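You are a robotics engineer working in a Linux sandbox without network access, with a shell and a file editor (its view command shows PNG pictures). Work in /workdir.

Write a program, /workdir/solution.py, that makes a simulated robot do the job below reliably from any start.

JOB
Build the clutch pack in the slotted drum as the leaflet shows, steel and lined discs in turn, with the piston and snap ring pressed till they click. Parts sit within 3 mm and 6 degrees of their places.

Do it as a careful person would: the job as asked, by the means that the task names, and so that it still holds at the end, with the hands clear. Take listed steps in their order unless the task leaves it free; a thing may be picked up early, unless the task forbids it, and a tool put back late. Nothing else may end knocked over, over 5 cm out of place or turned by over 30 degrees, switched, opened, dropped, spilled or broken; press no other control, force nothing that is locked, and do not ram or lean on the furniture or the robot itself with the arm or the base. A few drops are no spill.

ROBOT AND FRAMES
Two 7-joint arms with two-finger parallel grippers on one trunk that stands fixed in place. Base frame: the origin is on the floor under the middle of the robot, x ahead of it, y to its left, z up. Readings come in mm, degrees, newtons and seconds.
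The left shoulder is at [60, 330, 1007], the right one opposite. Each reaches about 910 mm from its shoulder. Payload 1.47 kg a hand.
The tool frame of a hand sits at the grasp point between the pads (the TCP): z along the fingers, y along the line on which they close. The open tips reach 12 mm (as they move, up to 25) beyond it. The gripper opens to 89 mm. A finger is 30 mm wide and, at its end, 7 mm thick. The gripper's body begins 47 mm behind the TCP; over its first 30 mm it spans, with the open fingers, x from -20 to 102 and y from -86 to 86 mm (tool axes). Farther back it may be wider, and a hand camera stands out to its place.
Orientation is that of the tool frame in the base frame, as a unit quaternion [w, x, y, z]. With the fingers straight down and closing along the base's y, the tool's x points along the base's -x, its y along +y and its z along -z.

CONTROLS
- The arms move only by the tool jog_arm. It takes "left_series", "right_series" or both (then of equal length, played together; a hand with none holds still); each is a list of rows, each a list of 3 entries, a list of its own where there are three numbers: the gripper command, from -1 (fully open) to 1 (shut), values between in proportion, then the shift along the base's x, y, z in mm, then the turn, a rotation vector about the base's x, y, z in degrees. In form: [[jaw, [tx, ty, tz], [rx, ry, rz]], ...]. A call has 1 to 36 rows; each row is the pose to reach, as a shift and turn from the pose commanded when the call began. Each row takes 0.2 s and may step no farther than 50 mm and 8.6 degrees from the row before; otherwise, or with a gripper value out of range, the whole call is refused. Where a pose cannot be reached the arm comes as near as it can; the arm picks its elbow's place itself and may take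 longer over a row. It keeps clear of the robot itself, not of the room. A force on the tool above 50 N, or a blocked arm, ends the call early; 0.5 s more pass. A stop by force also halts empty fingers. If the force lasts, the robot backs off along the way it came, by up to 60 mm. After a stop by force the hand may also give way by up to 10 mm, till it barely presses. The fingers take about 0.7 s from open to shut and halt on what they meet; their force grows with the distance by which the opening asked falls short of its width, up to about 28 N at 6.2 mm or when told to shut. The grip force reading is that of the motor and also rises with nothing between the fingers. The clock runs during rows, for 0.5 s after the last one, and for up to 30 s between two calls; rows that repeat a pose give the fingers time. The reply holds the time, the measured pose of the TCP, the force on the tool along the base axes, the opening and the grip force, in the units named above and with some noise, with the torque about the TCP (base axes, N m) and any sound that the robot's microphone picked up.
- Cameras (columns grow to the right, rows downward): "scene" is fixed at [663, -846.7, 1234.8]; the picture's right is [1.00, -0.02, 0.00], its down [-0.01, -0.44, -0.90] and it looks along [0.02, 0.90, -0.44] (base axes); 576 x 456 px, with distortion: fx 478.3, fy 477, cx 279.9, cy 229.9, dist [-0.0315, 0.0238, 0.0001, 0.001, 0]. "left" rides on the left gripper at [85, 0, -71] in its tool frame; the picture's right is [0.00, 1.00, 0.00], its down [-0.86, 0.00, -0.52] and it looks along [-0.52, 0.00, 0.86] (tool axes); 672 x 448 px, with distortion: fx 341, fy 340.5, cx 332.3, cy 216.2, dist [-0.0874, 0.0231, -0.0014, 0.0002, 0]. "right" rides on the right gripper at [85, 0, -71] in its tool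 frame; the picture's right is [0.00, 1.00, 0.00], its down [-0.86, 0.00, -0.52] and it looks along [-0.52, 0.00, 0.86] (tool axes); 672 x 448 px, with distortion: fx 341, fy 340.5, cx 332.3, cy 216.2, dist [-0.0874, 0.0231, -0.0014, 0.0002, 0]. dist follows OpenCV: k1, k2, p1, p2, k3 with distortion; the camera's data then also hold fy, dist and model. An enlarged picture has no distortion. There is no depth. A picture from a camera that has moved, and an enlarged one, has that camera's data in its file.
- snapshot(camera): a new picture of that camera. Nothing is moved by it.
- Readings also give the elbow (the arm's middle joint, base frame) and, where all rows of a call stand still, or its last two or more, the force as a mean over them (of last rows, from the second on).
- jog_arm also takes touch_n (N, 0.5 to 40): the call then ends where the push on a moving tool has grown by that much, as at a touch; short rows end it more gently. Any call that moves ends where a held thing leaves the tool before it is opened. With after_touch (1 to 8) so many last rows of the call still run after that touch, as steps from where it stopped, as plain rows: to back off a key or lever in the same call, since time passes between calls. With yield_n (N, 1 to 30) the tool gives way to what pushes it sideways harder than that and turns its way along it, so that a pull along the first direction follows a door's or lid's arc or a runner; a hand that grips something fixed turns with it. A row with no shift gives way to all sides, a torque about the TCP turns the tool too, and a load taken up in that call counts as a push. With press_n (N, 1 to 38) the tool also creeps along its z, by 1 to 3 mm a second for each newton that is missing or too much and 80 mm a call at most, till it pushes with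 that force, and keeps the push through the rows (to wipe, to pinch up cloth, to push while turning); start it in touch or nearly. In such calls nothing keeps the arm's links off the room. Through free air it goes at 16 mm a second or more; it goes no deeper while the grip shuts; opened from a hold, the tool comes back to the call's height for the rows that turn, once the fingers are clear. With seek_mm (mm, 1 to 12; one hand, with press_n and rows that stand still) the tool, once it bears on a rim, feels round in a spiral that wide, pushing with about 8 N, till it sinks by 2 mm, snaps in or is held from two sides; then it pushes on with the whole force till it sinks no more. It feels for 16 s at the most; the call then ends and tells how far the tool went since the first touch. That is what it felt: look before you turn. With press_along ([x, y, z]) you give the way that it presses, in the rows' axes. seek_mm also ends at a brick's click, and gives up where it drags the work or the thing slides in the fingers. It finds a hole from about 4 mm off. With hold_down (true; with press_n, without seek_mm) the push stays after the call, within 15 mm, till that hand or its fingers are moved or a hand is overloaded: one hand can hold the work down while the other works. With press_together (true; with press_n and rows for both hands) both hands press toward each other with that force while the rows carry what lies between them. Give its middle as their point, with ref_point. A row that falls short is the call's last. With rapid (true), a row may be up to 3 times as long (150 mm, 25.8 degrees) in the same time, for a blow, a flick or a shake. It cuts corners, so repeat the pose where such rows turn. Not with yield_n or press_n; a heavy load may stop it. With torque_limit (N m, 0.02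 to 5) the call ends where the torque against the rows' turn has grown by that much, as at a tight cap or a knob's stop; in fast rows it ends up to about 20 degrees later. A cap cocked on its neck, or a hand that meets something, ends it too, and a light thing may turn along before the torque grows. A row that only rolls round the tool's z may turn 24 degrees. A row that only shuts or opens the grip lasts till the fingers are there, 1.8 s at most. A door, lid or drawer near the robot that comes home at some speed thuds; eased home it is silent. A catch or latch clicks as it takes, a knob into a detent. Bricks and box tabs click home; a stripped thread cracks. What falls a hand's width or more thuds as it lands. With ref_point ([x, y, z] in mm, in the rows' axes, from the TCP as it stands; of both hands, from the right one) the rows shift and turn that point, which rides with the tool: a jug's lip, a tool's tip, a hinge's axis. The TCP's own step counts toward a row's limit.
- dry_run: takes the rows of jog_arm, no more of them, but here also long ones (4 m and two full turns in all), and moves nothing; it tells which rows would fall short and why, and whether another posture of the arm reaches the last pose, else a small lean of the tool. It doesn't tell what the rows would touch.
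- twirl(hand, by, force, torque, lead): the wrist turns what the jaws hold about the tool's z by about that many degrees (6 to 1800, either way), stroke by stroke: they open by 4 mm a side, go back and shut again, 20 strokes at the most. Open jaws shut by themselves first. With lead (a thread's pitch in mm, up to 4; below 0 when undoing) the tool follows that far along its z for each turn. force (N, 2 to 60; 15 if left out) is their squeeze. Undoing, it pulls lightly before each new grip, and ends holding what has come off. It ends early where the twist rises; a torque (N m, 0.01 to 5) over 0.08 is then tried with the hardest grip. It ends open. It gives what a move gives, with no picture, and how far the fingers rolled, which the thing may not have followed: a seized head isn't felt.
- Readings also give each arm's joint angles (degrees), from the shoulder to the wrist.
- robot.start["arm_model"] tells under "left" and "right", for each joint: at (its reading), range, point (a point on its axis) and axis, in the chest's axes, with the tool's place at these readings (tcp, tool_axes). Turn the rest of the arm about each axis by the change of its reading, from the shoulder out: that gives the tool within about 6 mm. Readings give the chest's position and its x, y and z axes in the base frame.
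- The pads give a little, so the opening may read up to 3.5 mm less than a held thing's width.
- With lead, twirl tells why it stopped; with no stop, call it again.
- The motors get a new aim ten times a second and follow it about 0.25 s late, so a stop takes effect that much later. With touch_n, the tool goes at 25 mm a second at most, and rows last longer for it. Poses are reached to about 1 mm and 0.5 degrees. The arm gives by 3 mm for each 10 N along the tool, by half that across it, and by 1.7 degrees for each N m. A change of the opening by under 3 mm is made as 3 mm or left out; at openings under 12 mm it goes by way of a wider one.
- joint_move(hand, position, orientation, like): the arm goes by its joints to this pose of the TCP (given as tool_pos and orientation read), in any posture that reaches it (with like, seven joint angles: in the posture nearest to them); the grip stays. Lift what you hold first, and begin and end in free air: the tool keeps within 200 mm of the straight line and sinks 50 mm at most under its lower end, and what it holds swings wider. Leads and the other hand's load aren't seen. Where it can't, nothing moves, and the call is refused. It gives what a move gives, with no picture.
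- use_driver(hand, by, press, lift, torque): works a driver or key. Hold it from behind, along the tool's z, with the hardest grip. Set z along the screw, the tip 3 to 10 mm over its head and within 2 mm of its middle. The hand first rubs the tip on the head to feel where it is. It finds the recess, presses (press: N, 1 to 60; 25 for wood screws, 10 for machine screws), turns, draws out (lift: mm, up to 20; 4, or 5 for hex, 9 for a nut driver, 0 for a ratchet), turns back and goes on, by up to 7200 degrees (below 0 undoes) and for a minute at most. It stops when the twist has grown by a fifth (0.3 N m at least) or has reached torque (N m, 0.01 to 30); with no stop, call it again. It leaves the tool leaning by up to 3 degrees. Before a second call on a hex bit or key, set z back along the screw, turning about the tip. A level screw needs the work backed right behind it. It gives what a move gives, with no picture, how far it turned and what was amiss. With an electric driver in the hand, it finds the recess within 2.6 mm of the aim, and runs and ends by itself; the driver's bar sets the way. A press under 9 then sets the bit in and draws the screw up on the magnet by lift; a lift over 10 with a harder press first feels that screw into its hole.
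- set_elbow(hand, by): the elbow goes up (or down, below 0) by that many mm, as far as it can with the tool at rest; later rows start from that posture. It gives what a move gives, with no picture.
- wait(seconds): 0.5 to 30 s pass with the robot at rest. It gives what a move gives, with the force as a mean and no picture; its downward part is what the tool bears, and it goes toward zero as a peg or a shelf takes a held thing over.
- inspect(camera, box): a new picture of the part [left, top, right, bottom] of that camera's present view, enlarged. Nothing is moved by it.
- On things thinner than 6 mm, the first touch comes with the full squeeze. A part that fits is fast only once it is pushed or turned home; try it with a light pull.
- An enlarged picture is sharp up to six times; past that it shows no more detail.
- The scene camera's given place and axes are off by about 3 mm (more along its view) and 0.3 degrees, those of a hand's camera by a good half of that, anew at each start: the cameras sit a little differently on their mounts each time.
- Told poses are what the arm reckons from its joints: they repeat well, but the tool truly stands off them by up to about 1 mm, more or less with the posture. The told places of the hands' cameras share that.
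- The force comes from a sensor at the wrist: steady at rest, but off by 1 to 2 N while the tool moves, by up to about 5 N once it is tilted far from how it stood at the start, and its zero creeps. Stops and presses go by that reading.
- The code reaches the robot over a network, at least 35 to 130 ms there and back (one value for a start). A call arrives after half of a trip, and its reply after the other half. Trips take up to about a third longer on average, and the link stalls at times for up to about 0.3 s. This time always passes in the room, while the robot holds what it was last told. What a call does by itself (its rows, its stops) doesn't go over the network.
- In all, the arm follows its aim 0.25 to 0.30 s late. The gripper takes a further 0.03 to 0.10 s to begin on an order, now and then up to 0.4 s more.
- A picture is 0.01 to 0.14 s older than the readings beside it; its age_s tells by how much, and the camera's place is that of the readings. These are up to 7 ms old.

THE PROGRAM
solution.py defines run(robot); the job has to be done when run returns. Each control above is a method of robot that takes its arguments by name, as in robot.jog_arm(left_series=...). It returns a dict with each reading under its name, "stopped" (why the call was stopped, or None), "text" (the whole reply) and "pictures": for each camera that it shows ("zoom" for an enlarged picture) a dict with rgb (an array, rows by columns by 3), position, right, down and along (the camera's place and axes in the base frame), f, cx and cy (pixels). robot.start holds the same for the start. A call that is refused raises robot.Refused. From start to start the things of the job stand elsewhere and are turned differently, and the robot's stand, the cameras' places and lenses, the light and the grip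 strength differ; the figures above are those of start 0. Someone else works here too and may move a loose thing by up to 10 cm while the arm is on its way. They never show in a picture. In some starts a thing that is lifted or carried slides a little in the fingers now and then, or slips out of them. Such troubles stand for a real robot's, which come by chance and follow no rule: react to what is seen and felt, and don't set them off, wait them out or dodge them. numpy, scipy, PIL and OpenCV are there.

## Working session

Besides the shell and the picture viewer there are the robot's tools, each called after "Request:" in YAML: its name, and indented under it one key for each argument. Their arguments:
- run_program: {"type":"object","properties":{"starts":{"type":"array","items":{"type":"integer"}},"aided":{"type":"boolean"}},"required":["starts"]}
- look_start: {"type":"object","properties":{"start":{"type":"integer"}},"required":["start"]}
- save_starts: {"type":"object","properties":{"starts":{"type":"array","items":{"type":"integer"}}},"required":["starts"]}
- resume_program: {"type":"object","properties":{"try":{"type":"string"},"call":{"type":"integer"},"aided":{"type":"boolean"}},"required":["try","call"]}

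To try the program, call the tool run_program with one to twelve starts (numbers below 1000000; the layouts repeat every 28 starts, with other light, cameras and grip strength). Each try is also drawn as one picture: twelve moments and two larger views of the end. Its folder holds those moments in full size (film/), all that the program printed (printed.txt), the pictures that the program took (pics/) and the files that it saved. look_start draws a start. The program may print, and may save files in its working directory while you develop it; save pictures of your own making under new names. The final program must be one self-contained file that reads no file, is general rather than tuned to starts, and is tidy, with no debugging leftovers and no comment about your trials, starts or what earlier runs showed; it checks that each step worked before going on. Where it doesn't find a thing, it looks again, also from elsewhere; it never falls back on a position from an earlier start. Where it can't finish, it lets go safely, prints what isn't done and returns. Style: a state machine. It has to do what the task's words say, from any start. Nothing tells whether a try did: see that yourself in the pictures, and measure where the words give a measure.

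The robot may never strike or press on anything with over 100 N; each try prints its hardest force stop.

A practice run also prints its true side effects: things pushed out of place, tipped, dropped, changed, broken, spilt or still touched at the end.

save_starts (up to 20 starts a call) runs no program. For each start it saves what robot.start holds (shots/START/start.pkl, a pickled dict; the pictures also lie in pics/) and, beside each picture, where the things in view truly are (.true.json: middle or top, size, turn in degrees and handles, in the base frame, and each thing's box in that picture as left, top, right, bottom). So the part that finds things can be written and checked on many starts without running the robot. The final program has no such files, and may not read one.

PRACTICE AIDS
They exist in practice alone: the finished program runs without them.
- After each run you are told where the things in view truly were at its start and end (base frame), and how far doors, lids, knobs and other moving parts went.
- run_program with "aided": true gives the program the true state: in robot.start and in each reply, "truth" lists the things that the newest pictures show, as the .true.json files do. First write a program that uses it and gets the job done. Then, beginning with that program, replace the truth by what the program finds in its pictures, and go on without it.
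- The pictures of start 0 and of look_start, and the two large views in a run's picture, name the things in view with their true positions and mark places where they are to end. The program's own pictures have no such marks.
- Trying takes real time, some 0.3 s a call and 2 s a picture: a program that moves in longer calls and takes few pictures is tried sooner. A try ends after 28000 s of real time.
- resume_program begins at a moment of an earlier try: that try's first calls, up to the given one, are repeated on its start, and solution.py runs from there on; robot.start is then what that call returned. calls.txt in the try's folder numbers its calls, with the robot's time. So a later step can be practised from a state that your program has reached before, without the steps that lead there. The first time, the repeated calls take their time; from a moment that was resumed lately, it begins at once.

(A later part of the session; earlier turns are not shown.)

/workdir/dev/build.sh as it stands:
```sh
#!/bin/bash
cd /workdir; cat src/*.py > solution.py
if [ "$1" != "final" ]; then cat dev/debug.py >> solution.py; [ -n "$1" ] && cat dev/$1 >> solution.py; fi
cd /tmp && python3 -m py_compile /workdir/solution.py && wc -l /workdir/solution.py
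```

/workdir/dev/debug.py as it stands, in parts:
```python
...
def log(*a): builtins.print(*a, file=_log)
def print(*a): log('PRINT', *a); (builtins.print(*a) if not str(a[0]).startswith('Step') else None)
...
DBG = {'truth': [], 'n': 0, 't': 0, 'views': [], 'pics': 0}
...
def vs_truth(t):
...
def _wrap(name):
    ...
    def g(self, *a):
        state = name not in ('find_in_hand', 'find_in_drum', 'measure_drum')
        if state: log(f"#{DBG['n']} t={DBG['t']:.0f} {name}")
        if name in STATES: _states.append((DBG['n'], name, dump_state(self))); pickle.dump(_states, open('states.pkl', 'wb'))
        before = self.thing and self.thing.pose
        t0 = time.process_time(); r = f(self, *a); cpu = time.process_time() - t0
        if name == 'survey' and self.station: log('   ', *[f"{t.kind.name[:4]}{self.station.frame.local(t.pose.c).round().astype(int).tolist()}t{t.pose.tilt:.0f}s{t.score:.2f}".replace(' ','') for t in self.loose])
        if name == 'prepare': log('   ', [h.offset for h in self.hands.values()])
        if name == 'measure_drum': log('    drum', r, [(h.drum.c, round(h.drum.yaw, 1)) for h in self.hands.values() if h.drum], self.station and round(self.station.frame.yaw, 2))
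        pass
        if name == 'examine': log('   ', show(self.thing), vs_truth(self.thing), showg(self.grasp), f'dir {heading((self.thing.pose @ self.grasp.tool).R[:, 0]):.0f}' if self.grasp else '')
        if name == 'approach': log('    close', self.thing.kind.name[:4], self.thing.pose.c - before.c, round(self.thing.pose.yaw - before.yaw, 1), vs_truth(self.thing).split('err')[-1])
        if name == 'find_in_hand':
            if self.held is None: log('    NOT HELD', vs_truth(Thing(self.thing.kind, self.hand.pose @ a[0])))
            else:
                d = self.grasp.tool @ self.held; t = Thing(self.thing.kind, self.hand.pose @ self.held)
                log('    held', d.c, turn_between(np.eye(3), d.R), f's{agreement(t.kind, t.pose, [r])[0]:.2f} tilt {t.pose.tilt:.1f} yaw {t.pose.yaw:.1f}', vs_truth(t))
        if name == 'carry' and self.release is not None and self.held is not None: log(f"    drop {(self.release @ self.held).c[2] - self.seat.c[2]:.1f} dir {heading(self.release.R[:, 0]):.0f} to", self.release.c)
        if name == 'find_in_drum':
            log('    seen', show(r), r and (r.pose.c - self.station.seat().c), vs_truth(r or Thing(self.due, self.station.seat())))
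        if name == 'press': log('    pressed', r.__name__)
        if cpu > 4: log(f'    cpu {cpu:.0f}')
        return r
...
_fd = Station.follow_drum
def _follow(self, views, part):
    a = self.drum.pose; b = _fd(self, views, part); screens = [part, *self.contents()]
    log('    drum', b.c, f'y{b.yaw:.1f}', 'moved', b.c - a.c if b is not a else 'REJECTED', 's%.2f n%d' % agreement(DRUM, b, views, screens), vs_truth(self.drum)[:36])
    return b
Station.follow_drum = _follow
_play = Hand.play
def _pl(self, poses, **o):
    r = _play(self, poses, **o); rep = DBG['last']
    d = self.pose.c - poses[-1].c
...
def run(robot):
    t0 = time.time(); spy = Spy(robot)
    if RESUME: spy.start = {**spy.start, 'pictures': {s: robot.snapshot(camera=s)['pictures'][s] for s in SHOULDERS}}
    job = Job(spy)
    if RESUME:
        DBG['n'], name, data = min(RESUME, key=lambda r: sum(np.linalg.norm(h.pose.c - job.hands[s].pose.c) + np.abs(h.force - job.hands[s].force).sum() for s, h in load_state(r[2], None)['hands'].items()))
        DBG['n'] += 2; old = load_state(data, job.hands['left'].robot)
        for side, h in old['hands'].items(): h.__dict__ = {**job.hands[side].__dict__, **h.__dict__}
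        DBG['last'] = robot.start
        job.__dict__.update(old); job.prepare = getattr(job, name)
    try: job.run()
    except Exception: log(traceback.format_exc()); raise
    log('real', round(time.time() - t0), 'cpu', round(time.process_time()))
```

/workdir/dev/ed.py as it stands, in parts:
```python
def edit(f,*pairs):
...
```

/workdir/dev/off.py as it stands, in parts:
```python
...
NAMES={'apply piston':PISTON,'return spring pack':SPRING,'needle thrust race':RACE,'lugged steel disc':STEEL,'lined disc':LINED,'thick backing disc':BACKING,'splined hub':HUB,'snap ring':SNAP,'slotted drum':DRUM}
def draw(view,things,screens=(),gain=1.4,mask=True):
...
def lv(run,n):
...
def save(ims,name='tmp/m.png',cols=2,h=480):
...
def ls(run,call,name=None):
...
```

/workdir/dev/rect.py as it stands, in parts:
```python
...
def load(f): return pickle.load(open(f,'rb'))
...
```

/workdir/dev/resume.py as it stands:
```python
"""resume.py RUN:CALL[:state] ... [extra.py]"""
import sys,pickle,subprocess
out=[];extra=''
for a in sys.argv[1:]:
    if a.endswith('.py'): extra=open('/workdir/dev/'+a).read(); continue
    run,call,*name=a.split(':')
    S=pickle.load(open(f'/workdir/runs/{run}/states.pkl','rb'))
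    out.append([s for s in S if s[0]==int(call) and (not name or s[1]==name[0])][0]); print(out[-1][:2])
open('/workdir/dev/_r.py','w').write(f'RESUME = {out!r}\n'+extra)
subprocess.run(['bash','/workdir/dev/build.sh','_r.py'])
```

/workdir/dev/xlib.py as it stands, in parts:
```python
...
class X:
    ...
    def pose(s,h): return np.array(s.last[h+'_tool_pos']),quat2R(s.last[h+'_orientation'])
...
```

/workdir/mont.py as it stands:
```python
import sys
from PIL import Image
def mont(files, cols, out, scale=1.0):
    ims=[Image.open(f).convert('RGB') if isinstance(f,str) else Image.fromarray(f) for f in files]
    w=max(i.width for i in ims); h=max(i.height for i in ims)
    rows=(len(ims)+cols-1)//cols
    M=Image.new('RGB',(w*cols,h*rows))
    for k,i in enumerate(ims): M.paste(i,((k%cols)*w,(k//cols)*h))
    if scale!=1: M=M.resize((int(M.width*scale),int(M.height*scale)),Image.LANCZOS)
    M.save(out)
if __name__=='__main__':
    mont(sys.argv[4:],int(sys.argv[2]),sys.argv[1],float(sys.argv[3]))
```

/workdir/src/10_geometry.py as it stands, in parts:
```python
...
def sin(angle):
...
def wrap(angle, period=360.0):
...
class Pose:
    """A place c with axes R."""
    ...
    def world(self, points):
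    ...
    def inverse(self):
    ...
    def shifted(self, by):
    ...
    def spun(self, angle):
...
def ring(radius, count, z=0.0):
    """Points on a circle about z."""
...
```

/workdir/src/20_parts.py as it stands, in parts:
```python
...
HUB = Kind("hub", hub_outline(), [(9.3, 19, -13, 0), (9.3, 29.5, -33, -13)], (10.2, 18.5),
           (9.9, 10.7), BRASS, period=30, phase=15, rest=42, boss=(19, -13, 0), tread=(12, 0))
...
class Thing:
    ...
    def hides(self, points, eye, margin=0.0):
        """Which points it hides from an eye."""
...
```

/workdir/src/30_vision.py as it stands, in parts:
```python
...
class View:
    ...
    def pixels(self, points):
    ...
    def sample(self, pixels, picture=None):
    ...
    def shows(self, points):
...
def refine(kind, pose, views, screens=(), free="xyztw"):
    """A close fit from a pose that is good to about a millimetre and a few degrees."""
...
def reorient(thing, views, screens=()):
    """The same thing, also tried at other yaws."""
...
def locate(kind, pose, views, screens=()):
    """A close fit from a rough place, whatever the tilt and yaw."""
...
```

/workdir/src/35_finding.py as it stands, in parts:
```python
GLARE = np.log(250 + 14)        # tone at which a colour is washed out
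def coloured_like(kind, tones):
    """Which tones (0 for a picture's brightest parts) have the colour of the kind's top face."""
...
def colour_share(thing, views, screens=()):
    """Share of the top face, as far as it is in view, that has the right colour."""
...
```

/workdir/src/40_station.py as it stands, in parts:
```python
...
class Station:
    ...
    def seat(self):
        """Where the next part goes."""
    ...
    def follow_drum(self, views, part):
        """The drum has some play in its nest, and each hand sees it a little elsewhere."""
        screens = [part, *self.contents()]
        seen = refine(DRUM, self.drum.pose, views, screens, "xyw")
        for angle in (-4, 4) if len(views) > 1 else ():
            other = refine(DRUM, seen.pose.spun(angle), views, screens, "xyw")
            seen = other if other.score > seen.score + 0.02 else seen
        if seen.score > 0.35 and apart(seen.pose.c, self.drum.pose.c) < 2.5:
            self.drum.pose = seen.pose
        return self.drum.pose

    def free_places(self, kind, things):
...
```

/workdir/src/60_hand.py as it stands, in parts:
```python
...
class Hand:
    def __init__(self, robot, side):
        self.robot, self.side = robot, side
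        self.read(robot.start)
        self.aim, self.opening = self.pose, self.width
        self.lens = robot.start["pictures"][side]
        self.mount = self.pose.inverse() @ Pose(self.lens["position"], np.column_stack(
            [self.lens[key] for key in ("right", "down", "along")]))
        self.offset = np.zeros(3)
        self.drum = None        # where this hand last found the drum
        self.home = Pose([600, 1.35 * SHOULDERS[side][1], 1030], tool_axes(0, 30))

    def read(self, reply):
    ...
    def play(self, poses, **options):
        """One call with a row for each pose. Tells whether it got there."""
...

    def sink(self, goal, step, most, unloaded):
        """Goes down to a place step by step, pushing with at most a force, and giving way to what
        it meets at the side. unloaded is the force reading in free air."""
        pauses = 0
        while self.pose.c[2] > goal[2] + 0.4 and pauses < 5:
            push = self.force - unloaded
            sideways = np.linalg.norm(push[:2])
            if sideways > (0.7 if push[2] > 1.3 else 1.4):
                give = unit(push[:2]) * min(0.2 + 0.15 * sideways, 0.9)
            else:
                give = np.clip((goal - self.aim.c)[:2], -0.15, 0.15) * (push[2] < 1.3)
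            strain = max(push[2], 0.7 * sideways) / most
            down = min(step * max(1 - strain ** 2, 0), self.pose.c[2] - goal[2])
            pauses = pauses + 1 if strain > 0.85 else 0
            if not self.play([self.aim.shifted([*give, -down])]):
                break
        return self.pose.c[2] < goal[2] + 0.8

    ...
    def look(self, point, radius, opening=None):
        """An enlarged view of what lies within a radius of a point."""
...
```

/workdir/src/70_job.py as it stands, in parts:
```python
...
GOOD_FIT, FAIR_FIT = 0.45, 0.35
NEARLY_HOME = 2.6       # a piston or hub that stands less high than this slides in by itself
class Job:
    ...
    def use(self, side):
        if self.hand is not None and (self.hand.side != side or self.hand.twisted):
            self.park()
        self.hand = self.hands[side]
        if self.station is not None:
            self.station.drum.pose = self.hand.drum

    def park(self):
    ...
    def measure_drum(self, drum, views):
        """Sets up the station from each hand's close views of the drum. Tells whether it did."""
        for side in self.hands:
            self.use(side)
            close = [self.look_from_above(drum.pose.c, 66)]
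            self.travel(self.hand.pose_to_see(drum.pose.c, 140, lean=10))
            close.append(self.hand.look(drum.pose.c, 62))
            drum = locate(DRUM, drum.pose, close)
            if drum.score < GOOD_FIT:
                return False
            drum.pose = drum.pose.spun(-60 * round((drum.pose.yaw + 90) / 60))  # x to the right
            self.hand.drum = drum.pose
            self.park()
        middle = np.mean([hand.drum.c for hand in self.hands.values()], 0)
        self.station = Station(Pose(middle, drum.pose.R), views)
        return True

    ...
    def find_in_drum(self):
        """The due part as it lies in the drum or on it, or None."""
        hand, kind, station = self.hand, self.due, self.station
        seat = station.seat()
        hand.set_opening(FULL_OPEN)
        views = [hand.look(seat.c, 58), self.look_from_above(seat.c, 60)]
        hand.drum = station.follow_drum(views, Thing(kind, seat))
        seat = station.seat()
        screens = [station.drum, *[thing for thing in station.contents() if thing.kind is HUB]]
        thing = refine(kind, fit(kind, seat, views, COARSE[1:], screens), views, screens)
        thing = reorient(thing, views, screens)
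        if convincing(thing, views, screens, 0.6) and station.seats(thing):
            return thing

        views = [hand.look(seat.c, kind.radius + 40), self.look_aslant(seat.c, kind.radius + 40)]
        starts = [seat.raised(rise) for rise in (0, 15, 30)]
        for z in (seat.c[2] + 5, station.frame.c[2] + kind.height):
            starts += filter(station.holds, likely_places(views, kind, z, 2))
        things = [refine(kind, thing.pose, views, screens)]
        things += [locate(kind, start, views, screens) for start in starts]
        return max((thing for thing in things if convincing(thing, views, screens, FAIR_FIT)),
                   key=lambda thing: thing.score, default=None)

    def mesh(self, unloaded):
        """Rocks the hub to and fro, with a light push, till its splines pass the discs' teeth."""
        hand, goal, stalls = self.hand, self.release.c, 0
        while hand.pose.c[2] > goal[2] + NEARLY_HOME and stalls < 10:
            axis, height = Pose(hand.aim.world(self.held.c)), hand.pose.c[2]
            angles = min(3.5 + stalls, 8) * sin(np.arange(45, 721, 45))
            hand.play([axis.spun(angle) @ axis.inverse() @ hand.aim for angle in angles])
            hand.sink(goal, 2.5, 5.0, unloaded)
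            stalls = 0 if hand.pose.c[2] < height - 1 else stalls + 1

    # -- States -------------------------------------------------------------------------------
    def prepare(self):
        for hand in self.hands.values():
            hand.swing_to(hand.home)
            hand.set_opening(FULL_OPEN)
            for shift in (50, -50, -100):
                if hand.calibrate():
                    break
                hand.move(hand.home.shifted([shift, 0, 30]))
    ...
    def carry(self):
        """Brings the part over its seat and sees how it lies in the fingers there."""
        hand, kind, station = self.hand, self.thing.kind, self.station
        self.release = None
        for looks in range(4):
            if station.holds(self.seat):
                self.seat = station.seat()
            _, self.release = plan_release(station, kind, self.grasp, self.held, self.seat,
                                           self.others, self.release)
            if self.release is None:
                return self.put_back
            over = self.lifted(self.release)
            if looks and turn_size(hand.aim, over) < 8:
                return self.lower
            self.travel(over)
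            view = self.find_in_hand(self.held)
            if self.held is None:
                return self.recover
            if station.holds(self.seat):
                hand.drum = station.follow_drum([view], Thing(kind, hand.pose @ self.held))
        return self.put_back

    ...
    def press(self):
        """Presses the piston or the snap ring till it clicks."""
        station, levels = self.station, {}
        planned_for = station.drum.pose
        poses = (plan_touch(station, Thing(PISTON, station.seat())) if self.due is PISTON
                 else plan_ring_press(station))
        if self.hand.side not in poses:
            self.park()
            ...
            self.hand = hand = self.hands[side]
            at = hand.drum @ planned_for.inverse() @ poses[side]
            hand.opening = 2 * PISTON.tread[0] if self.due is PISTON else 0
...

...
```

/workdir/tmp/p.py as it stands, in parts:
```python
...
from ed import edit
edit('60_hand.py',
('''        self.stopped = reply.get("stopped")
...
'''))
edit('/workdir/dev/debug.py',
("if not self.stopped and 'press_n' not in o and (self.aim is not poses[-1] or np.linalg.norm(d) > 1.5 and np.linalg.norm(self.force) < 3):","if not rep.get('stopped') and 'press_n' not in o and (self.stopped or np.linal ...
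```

```bash
cd /workdir; grep -n "\.drum\b" src/60_hand.py src/70_job.py | grep -i "hand\.drum\|self.drum"; cat > /tmp/e.py <<'E'
import sys; sys.path.insert(0,'/workdir/dev')
from ed import edit
edit('70_job.py',
('''    def mesh(self, unloaded):
        """Rocks the hub to and fro, with a light push, till its splines pass the discs' teeth."""
        hand, goal, stalls = self.hand, self.release.c, 0
        while hand.pose.c[2] > goal[2] + NEARLY_HOME and stalls < 10:
            axis, height = Pose(hand.aim.world(self.held.c)), hand.pose.c[2]
            angles = min(3.5 + stalls, 8) * sin(np.arange(45, 721, 45))
            hand.play([axis.spun(angle) @ axis.inverse() @ hand.aim for angle in angles])
            hand.sink(goal, 2.5, 5.0, unloaded)
            stalls = 0 if hand.pose.c[2] < height - 1 else stalls + 1
''','''    def mesh(self, unloaded):
        """Rocks the hub, with a light push, till its splines have passed the discs' teeth.

        If it turns in the fingers meanwhile it takes the drum along, so it is turned back.
        """
        hand, goal, stalls = self.hand, self.release.c, 0
        while hand.pose.c[2] > goal[2] + NEARLY_HOME and stalls < 10:
            height = hand.pose.c[2]
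            hand.rock(self.held.c, min(3.5 + stalls, 8))
            hand.sink(goal, 2.5, 5.0, unloaded)
            stalls = 0 if hand.pose.c[2] < height - 1 else stalls + 1
        expected = hand.pose @ self.held
        views = [hand.look(expected.c, 50)]
        hub = reorient(refine(HUB, expected, views), views)
        turned = wrap(hub.pose.yaw - self.seat.yaw, HUB.period)
        if hub.score > GOOD_FIT and abs(turned) > 2.5:
            hand.rock(self.held.c, 4, -turned)
'''),
('''            self.station.drum.pose = self.hand.drum
''','''            self.station.drum.pose = Pose(self.hand.drum_place, self.station.drum.pose.R)
'''),
('self.hand.drum = drum.pose\n','self.hand.drum_place = drum.pose.c\n'),
('[hand.drum.c for hand','[hand.drum_place for hand'),
('hand.drum = station.follow_drum(views, Thing(kind, seat))','hand.drum_place = station.follow_drum(views, Thing(kind, seat))'),
('hand.drum = station.follow_drum([view], Thing(kind, hand.pose @ self.held))','hand.drum_place = station.follow_drum([view], Thing(kind, hand.pose @ self.held))'),
('''        planned_for = station.drum.pose
''',''),
('at = hand.drum @ planned_for.inverse() @ poses[side]','at = poses[side].shifted(hand.drum_place - station.drum.pose.c)'))
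edit('40_station.py',
('''        """The drum has some play in its nest, and each hand sees it a little elsewhere."""''',
'''        """Finds the drum anew, as it has some play in its nest. Gives its place."""'''),
('''            self.drum.pose = seen.pose
        return self.drum.pose
''','''            self.drum.pose = seen.pose
        return self.drum.pose.c
'''))
edit('60_hand.py',
('''        self.drum = None        # where this hand last found the drum
''','''        self.drum_place = None      # each hand sees the drum a little elsewhere
'''),
('''    def sink(self''','''    def rock(self, point, swing, end=0.0):
        """Swings to and fro about the upright through a point of the tool, dying away at end."""
        axis, phases = Pose(self.aim.world(point)), np.arange(45, 1081, 45)
        angles = (end * np.minimum(phases / 360, 1)
                  + swing * np.minimum(2 - phases / 540, 1) * sin(phases))
        self.play([axis.spun(angle) @ axis.inverse() @ self.aim for angle in angles])

    def sink(self'''))
edit('/workdir/dev/debug.py',
('[(h.drum.c, round(h.drum.yaw, 1)) for h in self.hands.values() if h.drum]','[h.drum_place for h in self.hands.values()]'),
('''b = _fd(self, views, part); screens''','''r = _fd(self, views, part); b = self.drum.pose; screens'''),
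('''vs_truth(self.drum)[:36])
    return b''','''vs_truth(self.drum)[:36])
    return r
_rock = Hand.rock
def _rk(self, point, swing, end=0.0):
    log(f'    rock {swing} {end:.1f}'); _rock(self, point, swing, end)
Hand.rock = _rk'''),
('''        DBG['last'] = robot.start
''','''        for h in old['hands'].values():
            if 'drum' in h.__dict__: h.drum_place = h.drum.c
        DBG['last'] = robot.start
'''))
E
python3 /tmp/e.py; grep -B8 "mesh" runs/046_start11[57]/log.txt | head -0; for r in 115 117; do grep " lower" runs/046_start$r/log.txt | tail -2 | head -1; done; python3 dev/resume.py 046_start118:609:lower 046_start112:530:lower
```

```text
src/60_hand.py:18:        self.drum = None        # where this hand last found the drum
src/70_job.py:70:            self.station.drum.pose = self.hand.drum
src/70_job.py:100:            self.hand.drum = drum.pose
src/70_job.py:102:        middle = np.mean([hand.drum.c for hand in self.hands.values()], 0)
src/70_job.py:127:        hand.drum = station.follow_drum(views, Thing(kind, seat))
src/70_job.py:307:                hand.drum = station.follow_drum([view], Thing(kind, hand.pose @ self.held))
src/70_job.py:363:            at = hand.drum @ planned_for.inverse() @ poses[side]
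#537 t=760 lower
#555 t=779 lower
1749 /workdir/solution.py
(609, 'lower')
(530, 'lower')
```

Request:
resume_program:
  try: "046_start118"
  call: 609
  aided: true

```text
start 118: the program ran to its end; ended at 1142 s after 148 calls; force stops 0; side effects: none; picture: runs/047_start118/film.png
truly, at the start (base frame, mm): return spring pack middle [590.0, -12.0, 766.0], turned -90.0 degrees; needle thrust race middle [590.0, -92.0, 764.0], turned -90.0 degrees; lugged steel disc middle [619.0, 101.0, 763.0], turned -58.0 degrees; lined disc middle [620.0, -200.0, 763.0], turned -87.0 degrees; lugged steel disc middle [774.0, 86.0, 761.0], turned -68.0 degrees; lined disc middle [755.0, -200.0, 763.0], turned -95.0 degrees; lugged steel disc middle [622.0, 227.0, 763.0], turned -51.0 degrees; lined disc middle [613.0, -337.0, 763.0], turned -86.0 degrees; lugged steel disc middle [755.0, 230.0, 763.0], turned -62.0 degrees; lined disc middle [754.0, -338.0, 763.0], turned -87.0 degrees; thick backing disc middle [628.0, 372.0, 764.0], turned -58.0 degrees; splined hub middle [746.0, -447.0, 778.0], turned -140.0 degrees; apply piston middle [627.0, 277.0, 772.0], turned 149.0 degrees; snap ring middle [619.0, -467.0, 763.0], turned -84.0 degrees
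truly, at the end (base frame, mm): return spring pack middle [745.0, -50.0, 789.0], turned -87.0 degrees; lugged steel disc middle [745.0, -50.0, 803.0], turned -87.0 degrees; lined disc middle [745.0, -49.0, 805.0], turned -89.0 degrees; lugged steel disc middle [745.0, -50.0, 798.0], turned -27.0 degrees; lined disc middle [745.0, -49.0, 801.0], turned -90.0 degrees; lugged steel disc middle [745.0, -50.0, 813.0], turned -87.0 degrees; lined disc middle [745.0, -49.0, 815.0], turned -59.0 degrees; lugged steel disc middle [745.0, -50.0, 808.0], turned -87.0 degrees; lined disc middle [745.0, -49.0, 810.0], turned -59.0 degrees; thick backing disc middle [745.0, -50.0, 818.0], turned -87.0 degrees; splined hub middle [745.0, -49.0, 814.0], turned -120.0 degrees; apply piston middle [745.0, -50.0, 788.0], turned 132.0 degrees; snap ring middle [745.0, -49.0, 822.0], turned -89.0 degrees
The clutch pack is built.
```

Request:
resume_program:
  try: "046_start112"
  call: 530
  aided: true

```text
start 112: the program ran to its end; ended at 903 s after 130 calls; force stops 0; side effects: none; picture: runs/048_start112/film.png
truly, at the start (base frame, mm): return spring pack middle [591.0, 77.0, 766.0], turned -91.0 degrees; needle thrust race middle [590.0, 8.0, 764.0], turned -90.0 degrees; lugged steel disc middle [606.0, 198.0, 763.0], turned -65.0 degrees; lined disc middle [643.0, -90.0, 763.0], turned -87.0 degrees; lugged steel disc middle [765.0, 189.0, 763.0], turned -65.0 degrees; lined disc middle [759.0, -99.0, 763.0], turned -100.0 degrees; lugged steel disc middle [620.0, 330.0, 763.0], turned -54.0 degrees; lined disc middle [644.0, -202.0, 760.0], turned -85.0 degrees; lugged steel disc middle [755.0, 330.0, 763.0], turned -62.0 degrees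; lined disc middle [755.0, -230.0, 763.0], turned -92.0 degrees; thick backing disc middle [599.0, 470.0, 764.0], turned -57.0 degrees; splined hub middle [677.0, -329.0, 776.0], turned 40.0 degrees; apply piston middle [713.0, 430.0, 769.0], turned -125.0 degrees; snap ring middle [620.0, -360.0, 767.0], turned -89.0 degrees
truly, at the end (base frame, mm): return spring pack middle [746.0, 49.0, 789.0], turned -91.0 degrees; lugged steel disc middle [745.0, 49.0, 803.0], turned -90.0 degrees; lined disc middle [746.0, 49.0, 805.0], turned -30.0 degrees; lugged steel disc middle [745.0, 50.0, 798.0], turned -91.0 degrees; lined disc middle [745.0, 49.0, 801.0], turned -90.0 degrees; lugged steel disc middle [745.0, 49.0, 813.0], turned -90.0 degrees; lined disc middle [746.0, 49.0, 810.0], turned -30.0 degrees; lugged steel disc middle [745.0, 49.0, 808.0], turned -90.0 degrees; lined disc middle [746.0, 49.0, 815.0], turned -90.0 degrees; thick backing disc middle [745.0, 49.0, 818.0], turned -90.0 degrees; splined hub middle [746.0, 49.0, 814.0], turned 90.0 degrees; apply piston middle [745.0, 49.0, 788.0], turned -165.0 degrees; snap ring middle [745.0, 50.0, 822.0], turned -92.0 degrees
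The clutch pack is built.
```

```bash
cd /workdir; for r in 047_start118 048_start112; do grep -E "rock|drum|seen|Step|#[0-9]+ t=" runs/$r/log.txt | cut -c1-130 | head -24; done
```

```text
#611 t=0 lower
#638 t=952 mesh
    rock 3.5 0.0
    rock 4.5 0.0
    rock 5.5 0.0
    rock 6.5 0.0
    rock 7.5 0.0
    rock 8 0.0
    rock 8 0.0
    rock 8 0.0
    rock 8 0.0
    rock 8 0.0
    rock 4 -10.2
#697 t=1055 let_go
#699 t=1058 check
    drum [745.2 -49.6 826.2] y-87.3 moved [0.2 0.2 0. ] s0.66 n633 TRUE [745.0, -50.0, 791.0] t0 y-87 e
    seen hub [745.2 -49.4 830.7] t0.3 y-74.8 s0.66 [0.  0.2 0.6] TRUE [745.0, -49.0, 814.0] t0 y-120 err [ 0.1 -0.4  0.2]
#703 t=1061 step_done
PRINT Step 13: the hub is in.
#703 t=1061 choose
#703 t=1061 examine
#707 t=1069 approach
#709 t=1072 take
#714 t=1079 carry
#532 t=0 lower
#559 t=746 mesh
    rock 3.5 0.0
    rock 4.5 0.0
    rock 5.5 0.0
#581 t=777 let_go
#583 t=781 check
    drum [746.3  49.8 827.9] y-91.0 moved [ 0.2 -0.7 -0. ] s0.72 n637 TRUE [745.0, 49.0, 791.0] t0 y-91 er
    seen hub [746.3  49.5 831.2] t0.5 y-75.0 s0.70 [-0.  -0.3 -0.7] TRUE [746.0, 49.0, 814.0] t0 y90 err [0.4 0.4 0.7]
#587 t=784 step_done
PRINT Step 13: the hub is in.
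#587 t=784 choose
#587 t=784 examine
#591 t=804 approach
#593 t=807 take
#598 t=813 carry
#600 t=815 lower
#602 t=821 let_go
#604 t=825 choose
#604 t=825 examine
#608 t=830 approach
#610 t=834 take
#615 t=839 carry
    drum [745.   50.  827.9] y-90.8 moved [-1.3  0.2 -0. ] s0.80 n144 TRUE [745.0, 49.0, 791.0] t0 y-91 er
```

```bash
cd /workdir; cat > dev/x2.py <<'E'

def mesh(self, unloaded):
    hand, goal = self.hand, self.release.c
    for push, swing in PLAN:
        hand.sink(goal, 2.5, push, unloaded)
        z0 = hand.pose.c[2] - goal[2]
        if z0 > NEARLY_HOME and swing: hand.rock(self.held.c, swing)
        log('PLAN', push, swing, round(z0, 1), round(hand.pose.c[2] - goal[2], 1), hand.force - unloaded, hand.width)
        if hand.pose.c[2] - goal[2] < NEARLY_HOME: break
Job.mesh = mesh
def step_done(self): return None
Job.step_done = step_done
PLAN = [(8, 0), (12, 0), (16, 0), (16, 3.5), (16, 3.5), (16, 3.5), (16, 5), (16, 5)]
E
python3 dev/resume.py 046_start118:609:lower x2.py
```

```text
1762 /workdir/solution.py
(609, 'lower')
```

Request:
resume_program:
  try: "046_start118"
  call: 609
  aided: true

```text
start 118: the program ran to its end; ended at 1505 s after 338 calls; force stops 1, the hardest at 50 N; side effects: none; picture: runs/049_start118/film.png
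truly, at the start (base frame, mm): return spring pack middle [590.0, -12.0, 766.0], turned -90.0 degrees; needle thrust race middle [590.0, -92.0, 764.0], turned -90.0 degrees; lugged steel disc middle [619.0, 101.0, 763.0], turned -58.0 degrees; lined disc middle [620.0, -200.0, 763.0], turned -87.0 degrees; lugged steel disc middle [774.0, 86.0, 761.0], turned -68.0 degrees; lined disc middle [755.0, -200.0, 763.0], turned -95.0 degrees; lugged steel disc middle [622.0, 227.0, 763.0], turned -51.0 degrees; lined disc middle [613.0, -337.0, 763.0], turned -86.0 degrees; lugged steel disc middle [755.0, 230.0, 763.0], turned -62.0 degrees; lined disc middle [754.0, -338.0, 763.0], turned -87.0 degrees; thick backing disc middle [628.0, 372.0, 764.0], turned -58.0 degrees; splined hub middle [746.0, -447.0, 778.0], turned -140.0 degrees; apply piston middle [627.0, 277.0, 772.0], turned 149.0 degrees; snap ring middle [619.0, -467.0, 763.0], turned -84.0 degrees
truly, at the end (base frame, mm): lugged steel disc middle [744.0, -50.0, 803.0], turned -87.0 degrees; lugged steel disc middle [744.0, -51.0, 798.0], turned -28.0 degrees; lugged steel disc middle [745.0, -50.0, 813.0], turned -87.0 degrees; lined disc middle [745.0, -50.0, 815.0], turned -56.0 degrees; lugged steel disc middle [745.0, -50.0, 808.0], turned -87.0 degrees; thick backing disc middle [745.0, -50.0, 818.0], turned -87.0 degrees; splined hub middle [756.0, -460.0, 778.0], turned -147.0 degrees; snap ring middle [619.0, -467.0, 763.0], turned -84.0 degrees
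Not done: hub, snap ring.
```

```bash
cd /workdir; grep -E "PLAN|drum|seen" runs/049_start118/log.txt | cut -c1-130 | head -24
```

```text
PLAN 8 0 8.2 8.2 [-0.3 -0.3  8.7] 38.0
PLAN 12 0 8.1 8.1 [ 0.7 -0.1 11.8] 38.0
PLAN 16 0 7.9 7.9 [ 0.6  0.1 14.9] 38.0
PLAN 16 3.5 7.7 7.7 [ 0.6  0.4 14.9] 38.0
PLAN 16 3.5 7.7 7.5 [ 0.1 -0.6 16. ] 38.0
PLAN 16 3.5 7.5 7.5 [ 0.1 -0.7 15.6] 38.0
PLAN 16 5 7.6 3.5 [1.9 0.3 4.5] 38.0
PLAN 16 5 3.4 3.0 [ 2.1  0.9 14.1] 38.0
    drum [744.5 -50.  826.2] y-87.2 moved [-0.4 -0.1 -0. ] s0.63 n150 TRUE [745.0, -50.0, 791.0] t0 y-87 e
```

```bash
cd /workdir; grep -vE "^   #[0-9]+ r [0-9]" runs/049_start118/log.txt | cut -c1-230 | head -120
```

```text
#611 t=0 lower
   #613 r touch_n 748.6 -49.3 873.3 F 0.7 -0.2 -4.6 w 38.0 g 27.5 
PLAN 8 0 8.2 8.2 [-0.3 -0.3  8.7] 38.0
PLAN 12 0 8.1 8.1 [ 0.7 -0.1 11.8] 38.0
PLAN 16 0 7.9 7.9 [ 0.6  0.1 14.9] 38.0
    rock 3.5 0.0
PLAN 16 3.5 7.7 7.7 [ 0.6  0.4 14.9] 38.0
    rock 3.5 0.0
PLAN 16 3.5 7.7 7.5 [ 0.1 -0.6 16. ] 38.0
    rock 3.5 0.0
PLAN 16 3.5 7.5 7.5 [ 0.1 -0.7 15.6] 38.0
    rock 5 0.0
PLAN 16 5 7.6 3.5 [1.9 0.3 4.5] 38.0
    rock 5 0.0
PLAN 16 5 3.4 3.0 [ 2.1  0.9 14.1] 38.0
#696 t=1026 carry
    held [-0.8  0.4  1.7] [-0.4 -5.1  1.3] s0.64 tilt 4.5 yaw 15.7 TRUE [745.0, -49.0, 857.0] t4 y-119 err [1.  0.  0.5]
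    drum [744.5 -50.  826.2] y-87.2 moved [-0.4 -0.1 -0. ] s0.63 n150 TRUE [745.0, -50.0, 791.0] t0 y-87 e
#698 t=1027 put_back
   #700 r touch_n 761.4 -462.1 808.0 F 0.8 0.4 -1.3 w 38.0 g 27.9 {'stops so far': '1, the hardest at 50 N'}
#700 t=1038 let_go
#702 t=1042 choose
#702 t=1042 examine
    hub [ 755.9 -460.1  794.4] t0.0 y-72.2 s0.65 TRUE [756.0, -460.0, 778.0] t0 y-147 err [-0.1 -0.1 -0.1] r lean 12 depth 12 w38 cost 2.2 dir -22
#706 t=1046 survey
   #716 l 611.8 69.7 1077.0 F -0.2 -0.2 0.3 w 88.8 g 0.1 {'stops so far': '1, the hardest at 50 N'}
   #718 l 611.4 240.4 1076.9 F 0.0 0.1 0.7 w 88.8 g 0.0 {'stops so far': '1, the hardest at 50 N'}
   #720 l 611.8 410.2 1076.8 F -0.5 -0.4 0.5 w 88.8 g 0.0 {'stops so far': '1, the hardest at 50 N'}
   #722 l 611.7 580.2 1076.7 F 0.2 -0.3 0.8 w 88.8 g 0.0 {'stops so far': '1, the hardest at 50 N'}
   #724 l 599.9 445.2 1030.8 F -0.2 0.1 0.6 w 88.8 g 0.0 {'stops so far': '1, the hardest at 50 N'}
    snap[-127,-418,-62]t1s0.71 hub[9,-411,-32]t1s0.53
    cpu 8
#724 t=1075 choose
#724 t=1075 examine
    hub [ 755.2 -460.8  794.7] t0.9 y-12.5 s0.53 TRUE [756.0, -460.0, 778.0] t0 y-147 err [-0.5 -0.8  0.2] r lean 12 depth 12 w38 cost 2.2 dir -23
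#728 t=1088 survey
   #738 l 651.9 89.7 1076.7 F 0.1 -0.3 0.4 w 88.8 g 0.1 {'stops so far': '1, the hardest at 50 N'}
   #740 l 651.7 260.2 1076.3 F 0.2 -0.5 0.7 w 88.8 g 0.0 {'stops so far': '1, the hardest at 50 N'}
   #742 l 651.9 430.3 1076.5 F -0.1 -0.2 0.7 w 88.8 g 0.1 {'stops so far': '1, the hardest at 50 N'}
   #744 l 651.9 599.7 1076.7 F 0.1 -0.2 0.9 w 88.8 g 0.0 {'stops so far': '1, the hardest at 50 N'}
   #746 l 599.8 444.9 1030.7 F 0.5 0.2 0.7 w 88.8 g 0.0 {'stops so far': '1, the hardest at 50 N'}
    snap[-127,-418,-62]t1s0.71 hub[11,-410,-31]t3s0.54
    cpu 8
#746 t=1117 choose
#746 t=1117 examine
    hub [ 756.7 -460.5  795.3] t3.0 y-12.7 s0.54 TRUE [756.0, -460.0, 778.0] t0 y-147 err [-0.1 -0.4  0.8] r lean 12 depth 12 w38 cost 2.2 dir -22
#750 t=1130 survey
   #761 l 572.1 49.8 1077.1 F -0.1 0.2 0.4 w 88.8 g 0.0 {'stops so far': '1, the hardest at 50 N'}
   #763 l 572.2 220.1 1076.3 F -0.1 0.1 0.7 w 88.8 g 0.0 {'stops so far': '1, the hardest at 50 N'}
   #765 l 571.5 390.2 1077.1 F -0.3 0.1 0.4 w 88.8 g 0.0 {'stops so far': '1, the hardest at 50 N'}
   #767 l 572.1 560.5 1076.4 F 0.2 -0.3 0.7 w 88.8 g 0.0 {'stops so far': '1, the hardest at 50 N'}
   #769 l 599.6 445.5 1030.7 F 0.2 -0.2 0.8 w 88.8 g 0.1 {'stops so far': '1, the hardest at 50 N'}
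    snap[-127,-418,-63]t1s0.72 hub[9,-411,-31]t2s0.53
    cpu 8
#769 t=1162 choose
#769 t=1162 examine
    hub [ 755.  -460.9  795.5] t2.4 y-13.9 s0.53 TRUE [756.0, -460.0, 778.0] t0 y-147 err [-0.4 -1.3  1. ] r lean 12 depth 12 w38 cost 2.2 dir -24
#773 t=1174 survey
   #783 l 611.5 70.3 1076.6 F -0.4 0.1 0.7 w 88.8 g 0.1 {'stops so far': '1, the hardest at 50 N'}
   #785 l 611.7 240.1 1076.7 F -0.3 -0.3 0.9 w 88.8 g 0.1 {'stops so far': '1, the hardest at 50 N'}
   #787 l 611.3 410.4 1076.9 F -0.5 -0.2 0.7 w 88.8 g 0.1 {'stops so far': '1, the hardest at 50 N'}
   #789 l 611.7 580.1 1076.4 F -0.5 -0.1 0.6 w 88.8 g 0.0 {'stops so far': '1, the hardest at 50 N'}
   #791 l 599.8 445.0 1030.9 F 0.0 0.1 1.2 w 88.8 g 0.1 {'stops so far': '1, the hardest at 50 N'}
    snap[-127,-418,-63]t1s0.71 hub[9,-411,-31]t2s0.54
    cpu 8
#791 t=1203 choose
#791 t=1203 examine
    hub [ 755.2 -460.7  795.3] t2.0 y-12.0 s0.54 TRUE [756.0, -460.0, 778.0] t0 y-147 err [-0.2 -0.5  0.8] r lean 12 depth 12 w38 cost 2.2 dir -22
#795 t=1216 survey
   #805 l 651.6 89.8 1076.4 F -0.3 -0.3 1.2 w 88.8 g 0.0 {'stops so far': '1, the hardest at 50 N'}
   #807 l 651.7 260.4 1076.6 F -0.3 -0.3 1.1 w 88.8 g 0.1 {'stops so far': '1, the hardest at 50 N'}
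   #809 l 651.7 430.1 1076.6 F -0.3 0.0 0.9 w 88.8 g 0.0 {'stops so far': '1, the hardest at 50 N'}
   #811 l 651.8 600.6 1076.2 F -0.2 -0.5 1.0 w 88.8 g 0.1 {'stops so far': '1, the hardest at 50 N'}
   #813 l 599.6 445.6 1031.1 F -0.2 0.0 1.0 w 88.8 g 0.1 {'stops so far': '1, the hardest at 50 N'}
    snap[-127,-418,-62]t1s0.70 hub[11,-411,-31]t3s0.53
    cpu 9
#813 t=1245 choose
#813 t=1245 examine
    hub [ 756.8 -460.7  795.4] t3.0 y-12.7 s0.53 TRUE [756.0, -460.0, 778.0] t0 y-147 err [-0.1 -0.6  0.9] r lean 12 depth 12 w38 cost 2.2 dir -23
#817 t=1258 survey
   #828 l 571.9 50.2 1076.5 F -0.3 -0.4 1.3 w 88.8 g 0.0 {'stops so far': '1, the hardest at 50 N'}
   #830 l 572.2 220.3 1077.1 F -0.4 -0.2 0.7 w 88.8 g 0.0 {'stops so far': '1, the hardest at 50 N'}
   #832 l 571.8 390.0 1076.1 F -0.7 -0.7 1.0 w 88.8 g 0.0 {'stops so far': '1, the hardest at 50 N'}
   #834 l 571.2 560.4 1076.6 F -0.5 -0.3 0.6 w 88.8 g 0.0 {'stops so far': '1, the hardest at 50 N'}
   #836 l 600.3 445.4 1031.1 F -0.5 -0.3 1.0 w 88.8 g 0.0 {'stops so far': '1, the hardest at 50 N'}
    snap[-127,-418,-62]t1s0.71 hub[9,-411,-31]t2s0.53
    cpu 8
#836 t=1290 choose
#836 t=1290 examine
    hub [ 755.1 -460.8  795.4] t2.3 y-13.7 s0.53 TRUE [756.0, -460.0, 778.0] t0 y-147 err [-0.3 -1.1  0.9] r lean 12 depth 12 w38 cost 2.2 dir -24
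#840 t=1303 survey
   #850 l 611.3 69.8 1076.5 F -0.5 -0.3 0.5 w 88.8 g 0.1 {'stops so far': '1, the hardest at 50 N'}
   #852 l 611.4 240.6 1076.7 F -0.6 -0.2 0.6 w 88.8 g 0.0 {'stops so far': '1, the hardest at 50 N'}
   #854 l 611.3 410.2 1076.6 F -0.1 -0.2 0.8 w 88.8 g 0.0 {'stops so far': '1, the hardest at 50 N'}
   #856 l 611.7 580.4 1076.9 F 0.1 -0.2 1.0 w 88.8 g 0.0 {'stops so far': '1, the hardest at 50 N'}
   #858 l 599.7 445.6 1030.8 F -0.3 0.0 0.6 w 88.8 g 0.0 {'stops so far': '1, the hardest at 50 N'}
    snap[-127,-418,-62]t1s0.72 hub[9,-411,-32]t1s0.54
    cpu 9
#858 t=1331 choose
#858 t=1331 examine
    hub [ 755.3 -460.7  794.7] t0.7 y-12.8 s0.54 TRUE [756.0, -460.0, 778.0] t0 y-147 err [-0.5 -0.6  0.2] r lean 12 depth 12 w38 cost 2.2 dir -23
#862 t=1346 survey
   #872 l 651.8 89.6 1077.2 F 0.1 -0.4 1.1 w 88.8 g 0.1 {'stops so far': '1, the hardest at 50 N'}
   #874 l 651.7 260.2 1076.6 F -0.3 -0.4 1.1 w 88.8 g 0.1 {'stops so far': '1, the hardest at 50 N'}
   #876 l 651.4 430.2 1076.6 F 0.2 -0.3 0.6 w 88.8 g 0.0 {'stops so far': '1, the hardest at 50 N'}
   #878 l 651.4 600.1 1076.7 F -0.1 -0.8 0.6 w 88.8 g 0.1 {'stops so far': '1, the hardest at 50 N'}
   #880 l 599.6 445.1 1031.0 F -0.4 -0.3 0.9 w 88.8 g 0.1 {'stops so far': '1, the hardest at 50 N'}
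    snap[-127,-418,-62]t1s0.71 hub[11,-411,-31]t3s0.53
    cpu 9
#880 t=1375 choose
#880 t=1375 examine
    hub [ 756.7 -460.7  795.3] t3.4 y-12.7 s0.53 TRUE [756.0, -460.0, 778.0] t0 y-147 err [-0.2 -0.4  0.8] r lean 12 depth 12 w38 cost 2.2 dir -23
#884 t=1389 survey
   #895 l 571.4 49.9 1076.8 F -0.7 -0.3 1.3 w 88.8 g 0.1 {'stops so far': '1, the hardest at 50 N'}
   #897 l 572.2 220.3 1076.6 F -0.6 -0.6 0.7 w 88.8 g 0.1 {'stops so far': '1, the hardest at 50 N'}
   #899 l 571.3 389.9 1076.9 F -0.7 -0.3 1.4 w 88.8 g 0.1 {'stops so far': '1, the hardest at 50 N'}
   #901 l 571.7 560.5 1076.6 F -0.5 -0.4 1.0 w 88.8 g 0.1 {'stops so far': '1, the hardest at 50 N'}
   #903 l 600.3 445.3 1030.6 F 0.0 -0.4 0.8 w 88.8 g 0.1 {'stops so far': '1, the hardest at 50 N'}
    snap[-127,-418,-63]t1s0.71 hub[9,-411,-31]t2s0.54
    cpu 9
```

```bash
cd /workdir; grep -n -A8 "PLAN 16 5 3.4" runs/049_start118/log.txt | cut -c1-420;  grep -n -A6 "put_back" runs/049_start118/log.txt | cut -c1-420; cat > /tmp/a.py <<'E'
exec(open('/workdir/dev/off.py').read())
run='049_start118'
j=ls(run,702,'examine'); vs=[lv(run,704),lv(run,706)]
seen=locate(HUB,j.thing.pose,vs,j.screens); print(seen.pose.c,seen.pose.tilt,seen.score,colour_share(seen,vs,j.screens),[colour_share(seen,[v],j.screens) for v in vs])
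for v in vs:
    pts=seen.pose.world(ring(10.3,12)); t=v.sample(v.pixels(pts)[None])[0]; print(np.exp(t[:4])-14, np.exp(v.white)-14)
save([draw(v,[seen],gain=1) for v in vs])
E
python3 /tmp/a.py
```

```text
58:PLAN 16 5 3.4 3.0 [ 2.1  0.9 14.1] 38.0
59-   #696 r 746.0 -48.8 886.7 F 0.6 -0.3 -4.7 w 38.0 g 27.3 {'stops so far': '1, the hardest at 50 N'}
60-#696 t=1026 carry
61-   #697 r 748.9 -49.1 886.8 F -0.2 -0.2 -4.6 w 38.0 g 27.2 {'stops so far': '1, the hardest at 50 N'}
62-    held [-0.8  0.4  1.7] [-0.4 -5.1  1.3] s0.64 tilt 4.5 yaw 15.7 TRUE [745.0, -49.0, 857.0] t4 y-119 err [1.  0.  0.5]
63-    drum [744.5 -50.  826.2] y-87.2 moved [-0.4 -0.1 -0. ] s0.63 n150 TRUE [745.0, -50.0, 791.0] t0 y-87 e
64-#698 t=1027 put_back
65-   #699 r 761.5 -462.0 885.7 F 0.6 0.1 -4.2 w 38.0 g 27.4 {'stops so far': '1, the hardest at 50 N'}
66-   #700 r touch_n 761.4 -462.1 808.0 F 0.8 0.4 -1.3 w 38.0 g 27.9 {'stops so far': '1, the hardest at 50 N'}
64:#698 t=1027 put_back
65-   #699 r 761.5 -462.0 885.7 F 0.6 0.1 -4.2 w 38.0 g 27.4 {'stops so far': '1, the hardest at 50 N'}
66-   #700 r touch_n 761.4 -462.1 808.0 F 0.8 0.4 -1.3 w 38.0 g 27.9 {'stops so far': '1, the hardest at 50 N'}
67-#700 t=1038 let_go
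68-   #701 r 761.1 -462.2 807.0 F -0.1 0.3 -0.3 w 42.4 g 0.1 {'stops so far': '1, the hardest at 50 N'}
69-   #702 r 761.0 -462.1 866.1 F 0.2 -0.2 0.0 w 42.4 g 0.0 {'stops so far': '1, the hardest at 50 N'}
70-#702 t=1042 choose
[ 755.83 -460.92  794.94] 0.9300556835552474 0.6674583657658117 0.3981818181818182 [0.28214285714285714, 0.5178571428571429]
[[121.9   76.73  28.74]
 [122.03  76.16  27.52]
 [127.14  77.41  27.33]
 [123.39  72.91  24.17]] 175.20428
[[139.85  85.53  28.92]
 [137.83  87.08  28.87]
 [139.78  87.74  31.39]
 [141.54  86.25  31.32]] 181.22882
```

View /workdir/tmp/m.png

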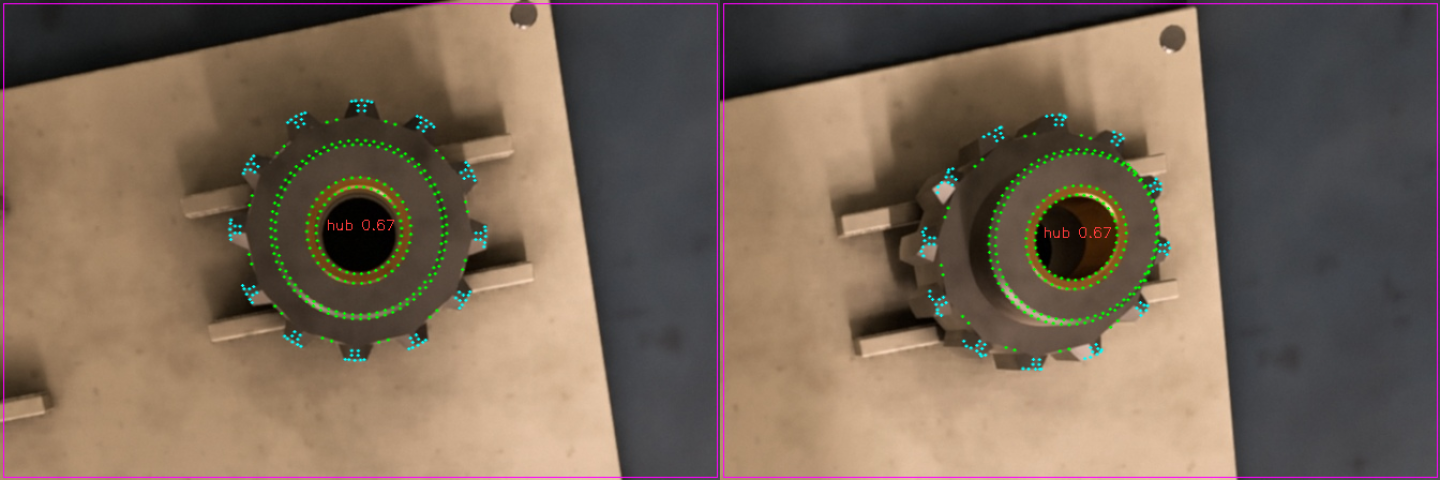

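```bash
cd /workdir; cat > dev/col.py <<'E'
exec(open('/workdir/dev/off.py').read())
import re
rows=[]
def tray(v):
    t=v.tone[::3,::3][v.free[::3,::3]>0]; t=t[t.max(1)<GLARE]; g=t[:,1]
    lo,hi=np.percentile(g,(75,92)); return np.median(t[(g>=lo)&(g<=hi)],0)
for d in sorted(sum([glob.glob(f'/workdir/runs/{r}_*') for r in sys.argv[1:]],[])):
    run=d.split('/')[-1]; S=pickle.load(open(d+'/states.pkl','rb'))
    fs=sorted(int(f[-8:-4]) for f in glob.glob(d+'/v*.pkl'))
    first=[s[0] for s in S if s[1]=='choose'][0]
    W={}
    for f in fs:
        if f<first:
            v=lv(run,f)
            if abs(v.eye[2]-1180)<8: W.setdefault('left' if v.eye[1]>0 else 'right',[]).append(tray(v))
    for i,(n,name,_) in enumerate(S[:-1]):
        if name=='examine' and S[i+1][1]=='approach' or name=='check' and S[i+1][1] in('press','choose'):
            j=ls(run,S[i+1][0],S[i+1][1]); side=ls(run,n,name).grasp.side
            t=j.thing
            if name=='check':
                jj=ls(run,n,name); t=Thing(jj.due,jj.station.seat())
            for f in [f for f in fs if n<f<=S[i+1][0]][-2:]:
                v=lv(run,f); pts=t.pose.world(np.vstack([ring(r,90) for r in np.linspace(*t.kind.face,3)]))
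                seen=v.shows(pts)&~j.station.drum.hides(pts,v.eye,1)
                tones=v.sample(v.pixels(pts)[None])[0][seen]; tones=tones[tones[:,0]<GLARE]
                if len(tones)>30: rows.append((run,f,name,side,t.kind.name,tones[::3],v.white,np.array(W[side]),tray(v)))
pickle.dump(rows,open('/tmp/col.pkl','wb'))
E
time OMP_NUM_THREADS=1 python3 dev/col.py 046 043 041 037; cat > /tmp/a.py <<'E'
exec(open('/workdir/dev/off.py').read())
rows=pickle.load(open('/tmp/col.pkl','rb'))
ch=lambda t:np.stack([t[...,0]-t[...,1],t[...,1]-t[...,2]],-1)
seen=set()
A=[]
for r in rows:
    if (r[0],r[3]) not in seen: seen.add((r[0],r[3])); c=ch(r[7]); A.append([*np.median(c,0),*np.ptp(c,axis=0)])
A=np.array(A); print('tray cast',np.percentile(A,(0,5,50,95,100),axis=0))
for k in ['piston','spring pack','thrust race','steel disc','lined disc','backing disc','hub','snap ring']:
    R=[r for r in rows if r[4]==k]; kind=[x for x in NAMES.values() if x.name==k][0]
    raw=np.array([np.median(ch(r[5]),0) for r in R]); bal=raw-np.array([np.median(ch(r[7]),0) for r in R]); L=np.array([np.median(r[5][:,1])-r[6] for r in R])
    sh=np.array([coloured_like(kind,r[5]-r[6]).mean() for r in R])
    p=lambda a:np.percentile(a,(0,3,50,97,100)).round(2)
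    print(k,len(R),'share',p(sh),'\n   L',p(L),'\n   red raw',p(raw[:,0]),'bal',p(bal[:,0]),'\n   yel raw',p(raw[:,1]),'bal',p(bal[:,1]))
E
python3 /tmp/a.py
```

```text
Traceback (most recent call last):
  File "/workdir/dev/col.py", line 18, in <module>
    j=ls(run,S[i+1][0],S[i+1][1]); side=ls(run,n,name).grasp.side
                                        ^^^^^^^^^^^^^^^^^^^^^^^^^
AttributeError: 'NoneType' object has no attribute 'side'

real	0m19.080s
user	0m17.038s
sys	0m1.204s
Traceback (most recent call last):
  File "/tmp/a.py", line 2, in <module>
    rows=pickle.load(open('/tmp/col.pkl','rb'))
                     ~~~~^^^^^^^^^^^^^^^^^^^^^
FileNotFoundError: [Errno 2] No such file or directory: '/tmp/col.pkl'
```

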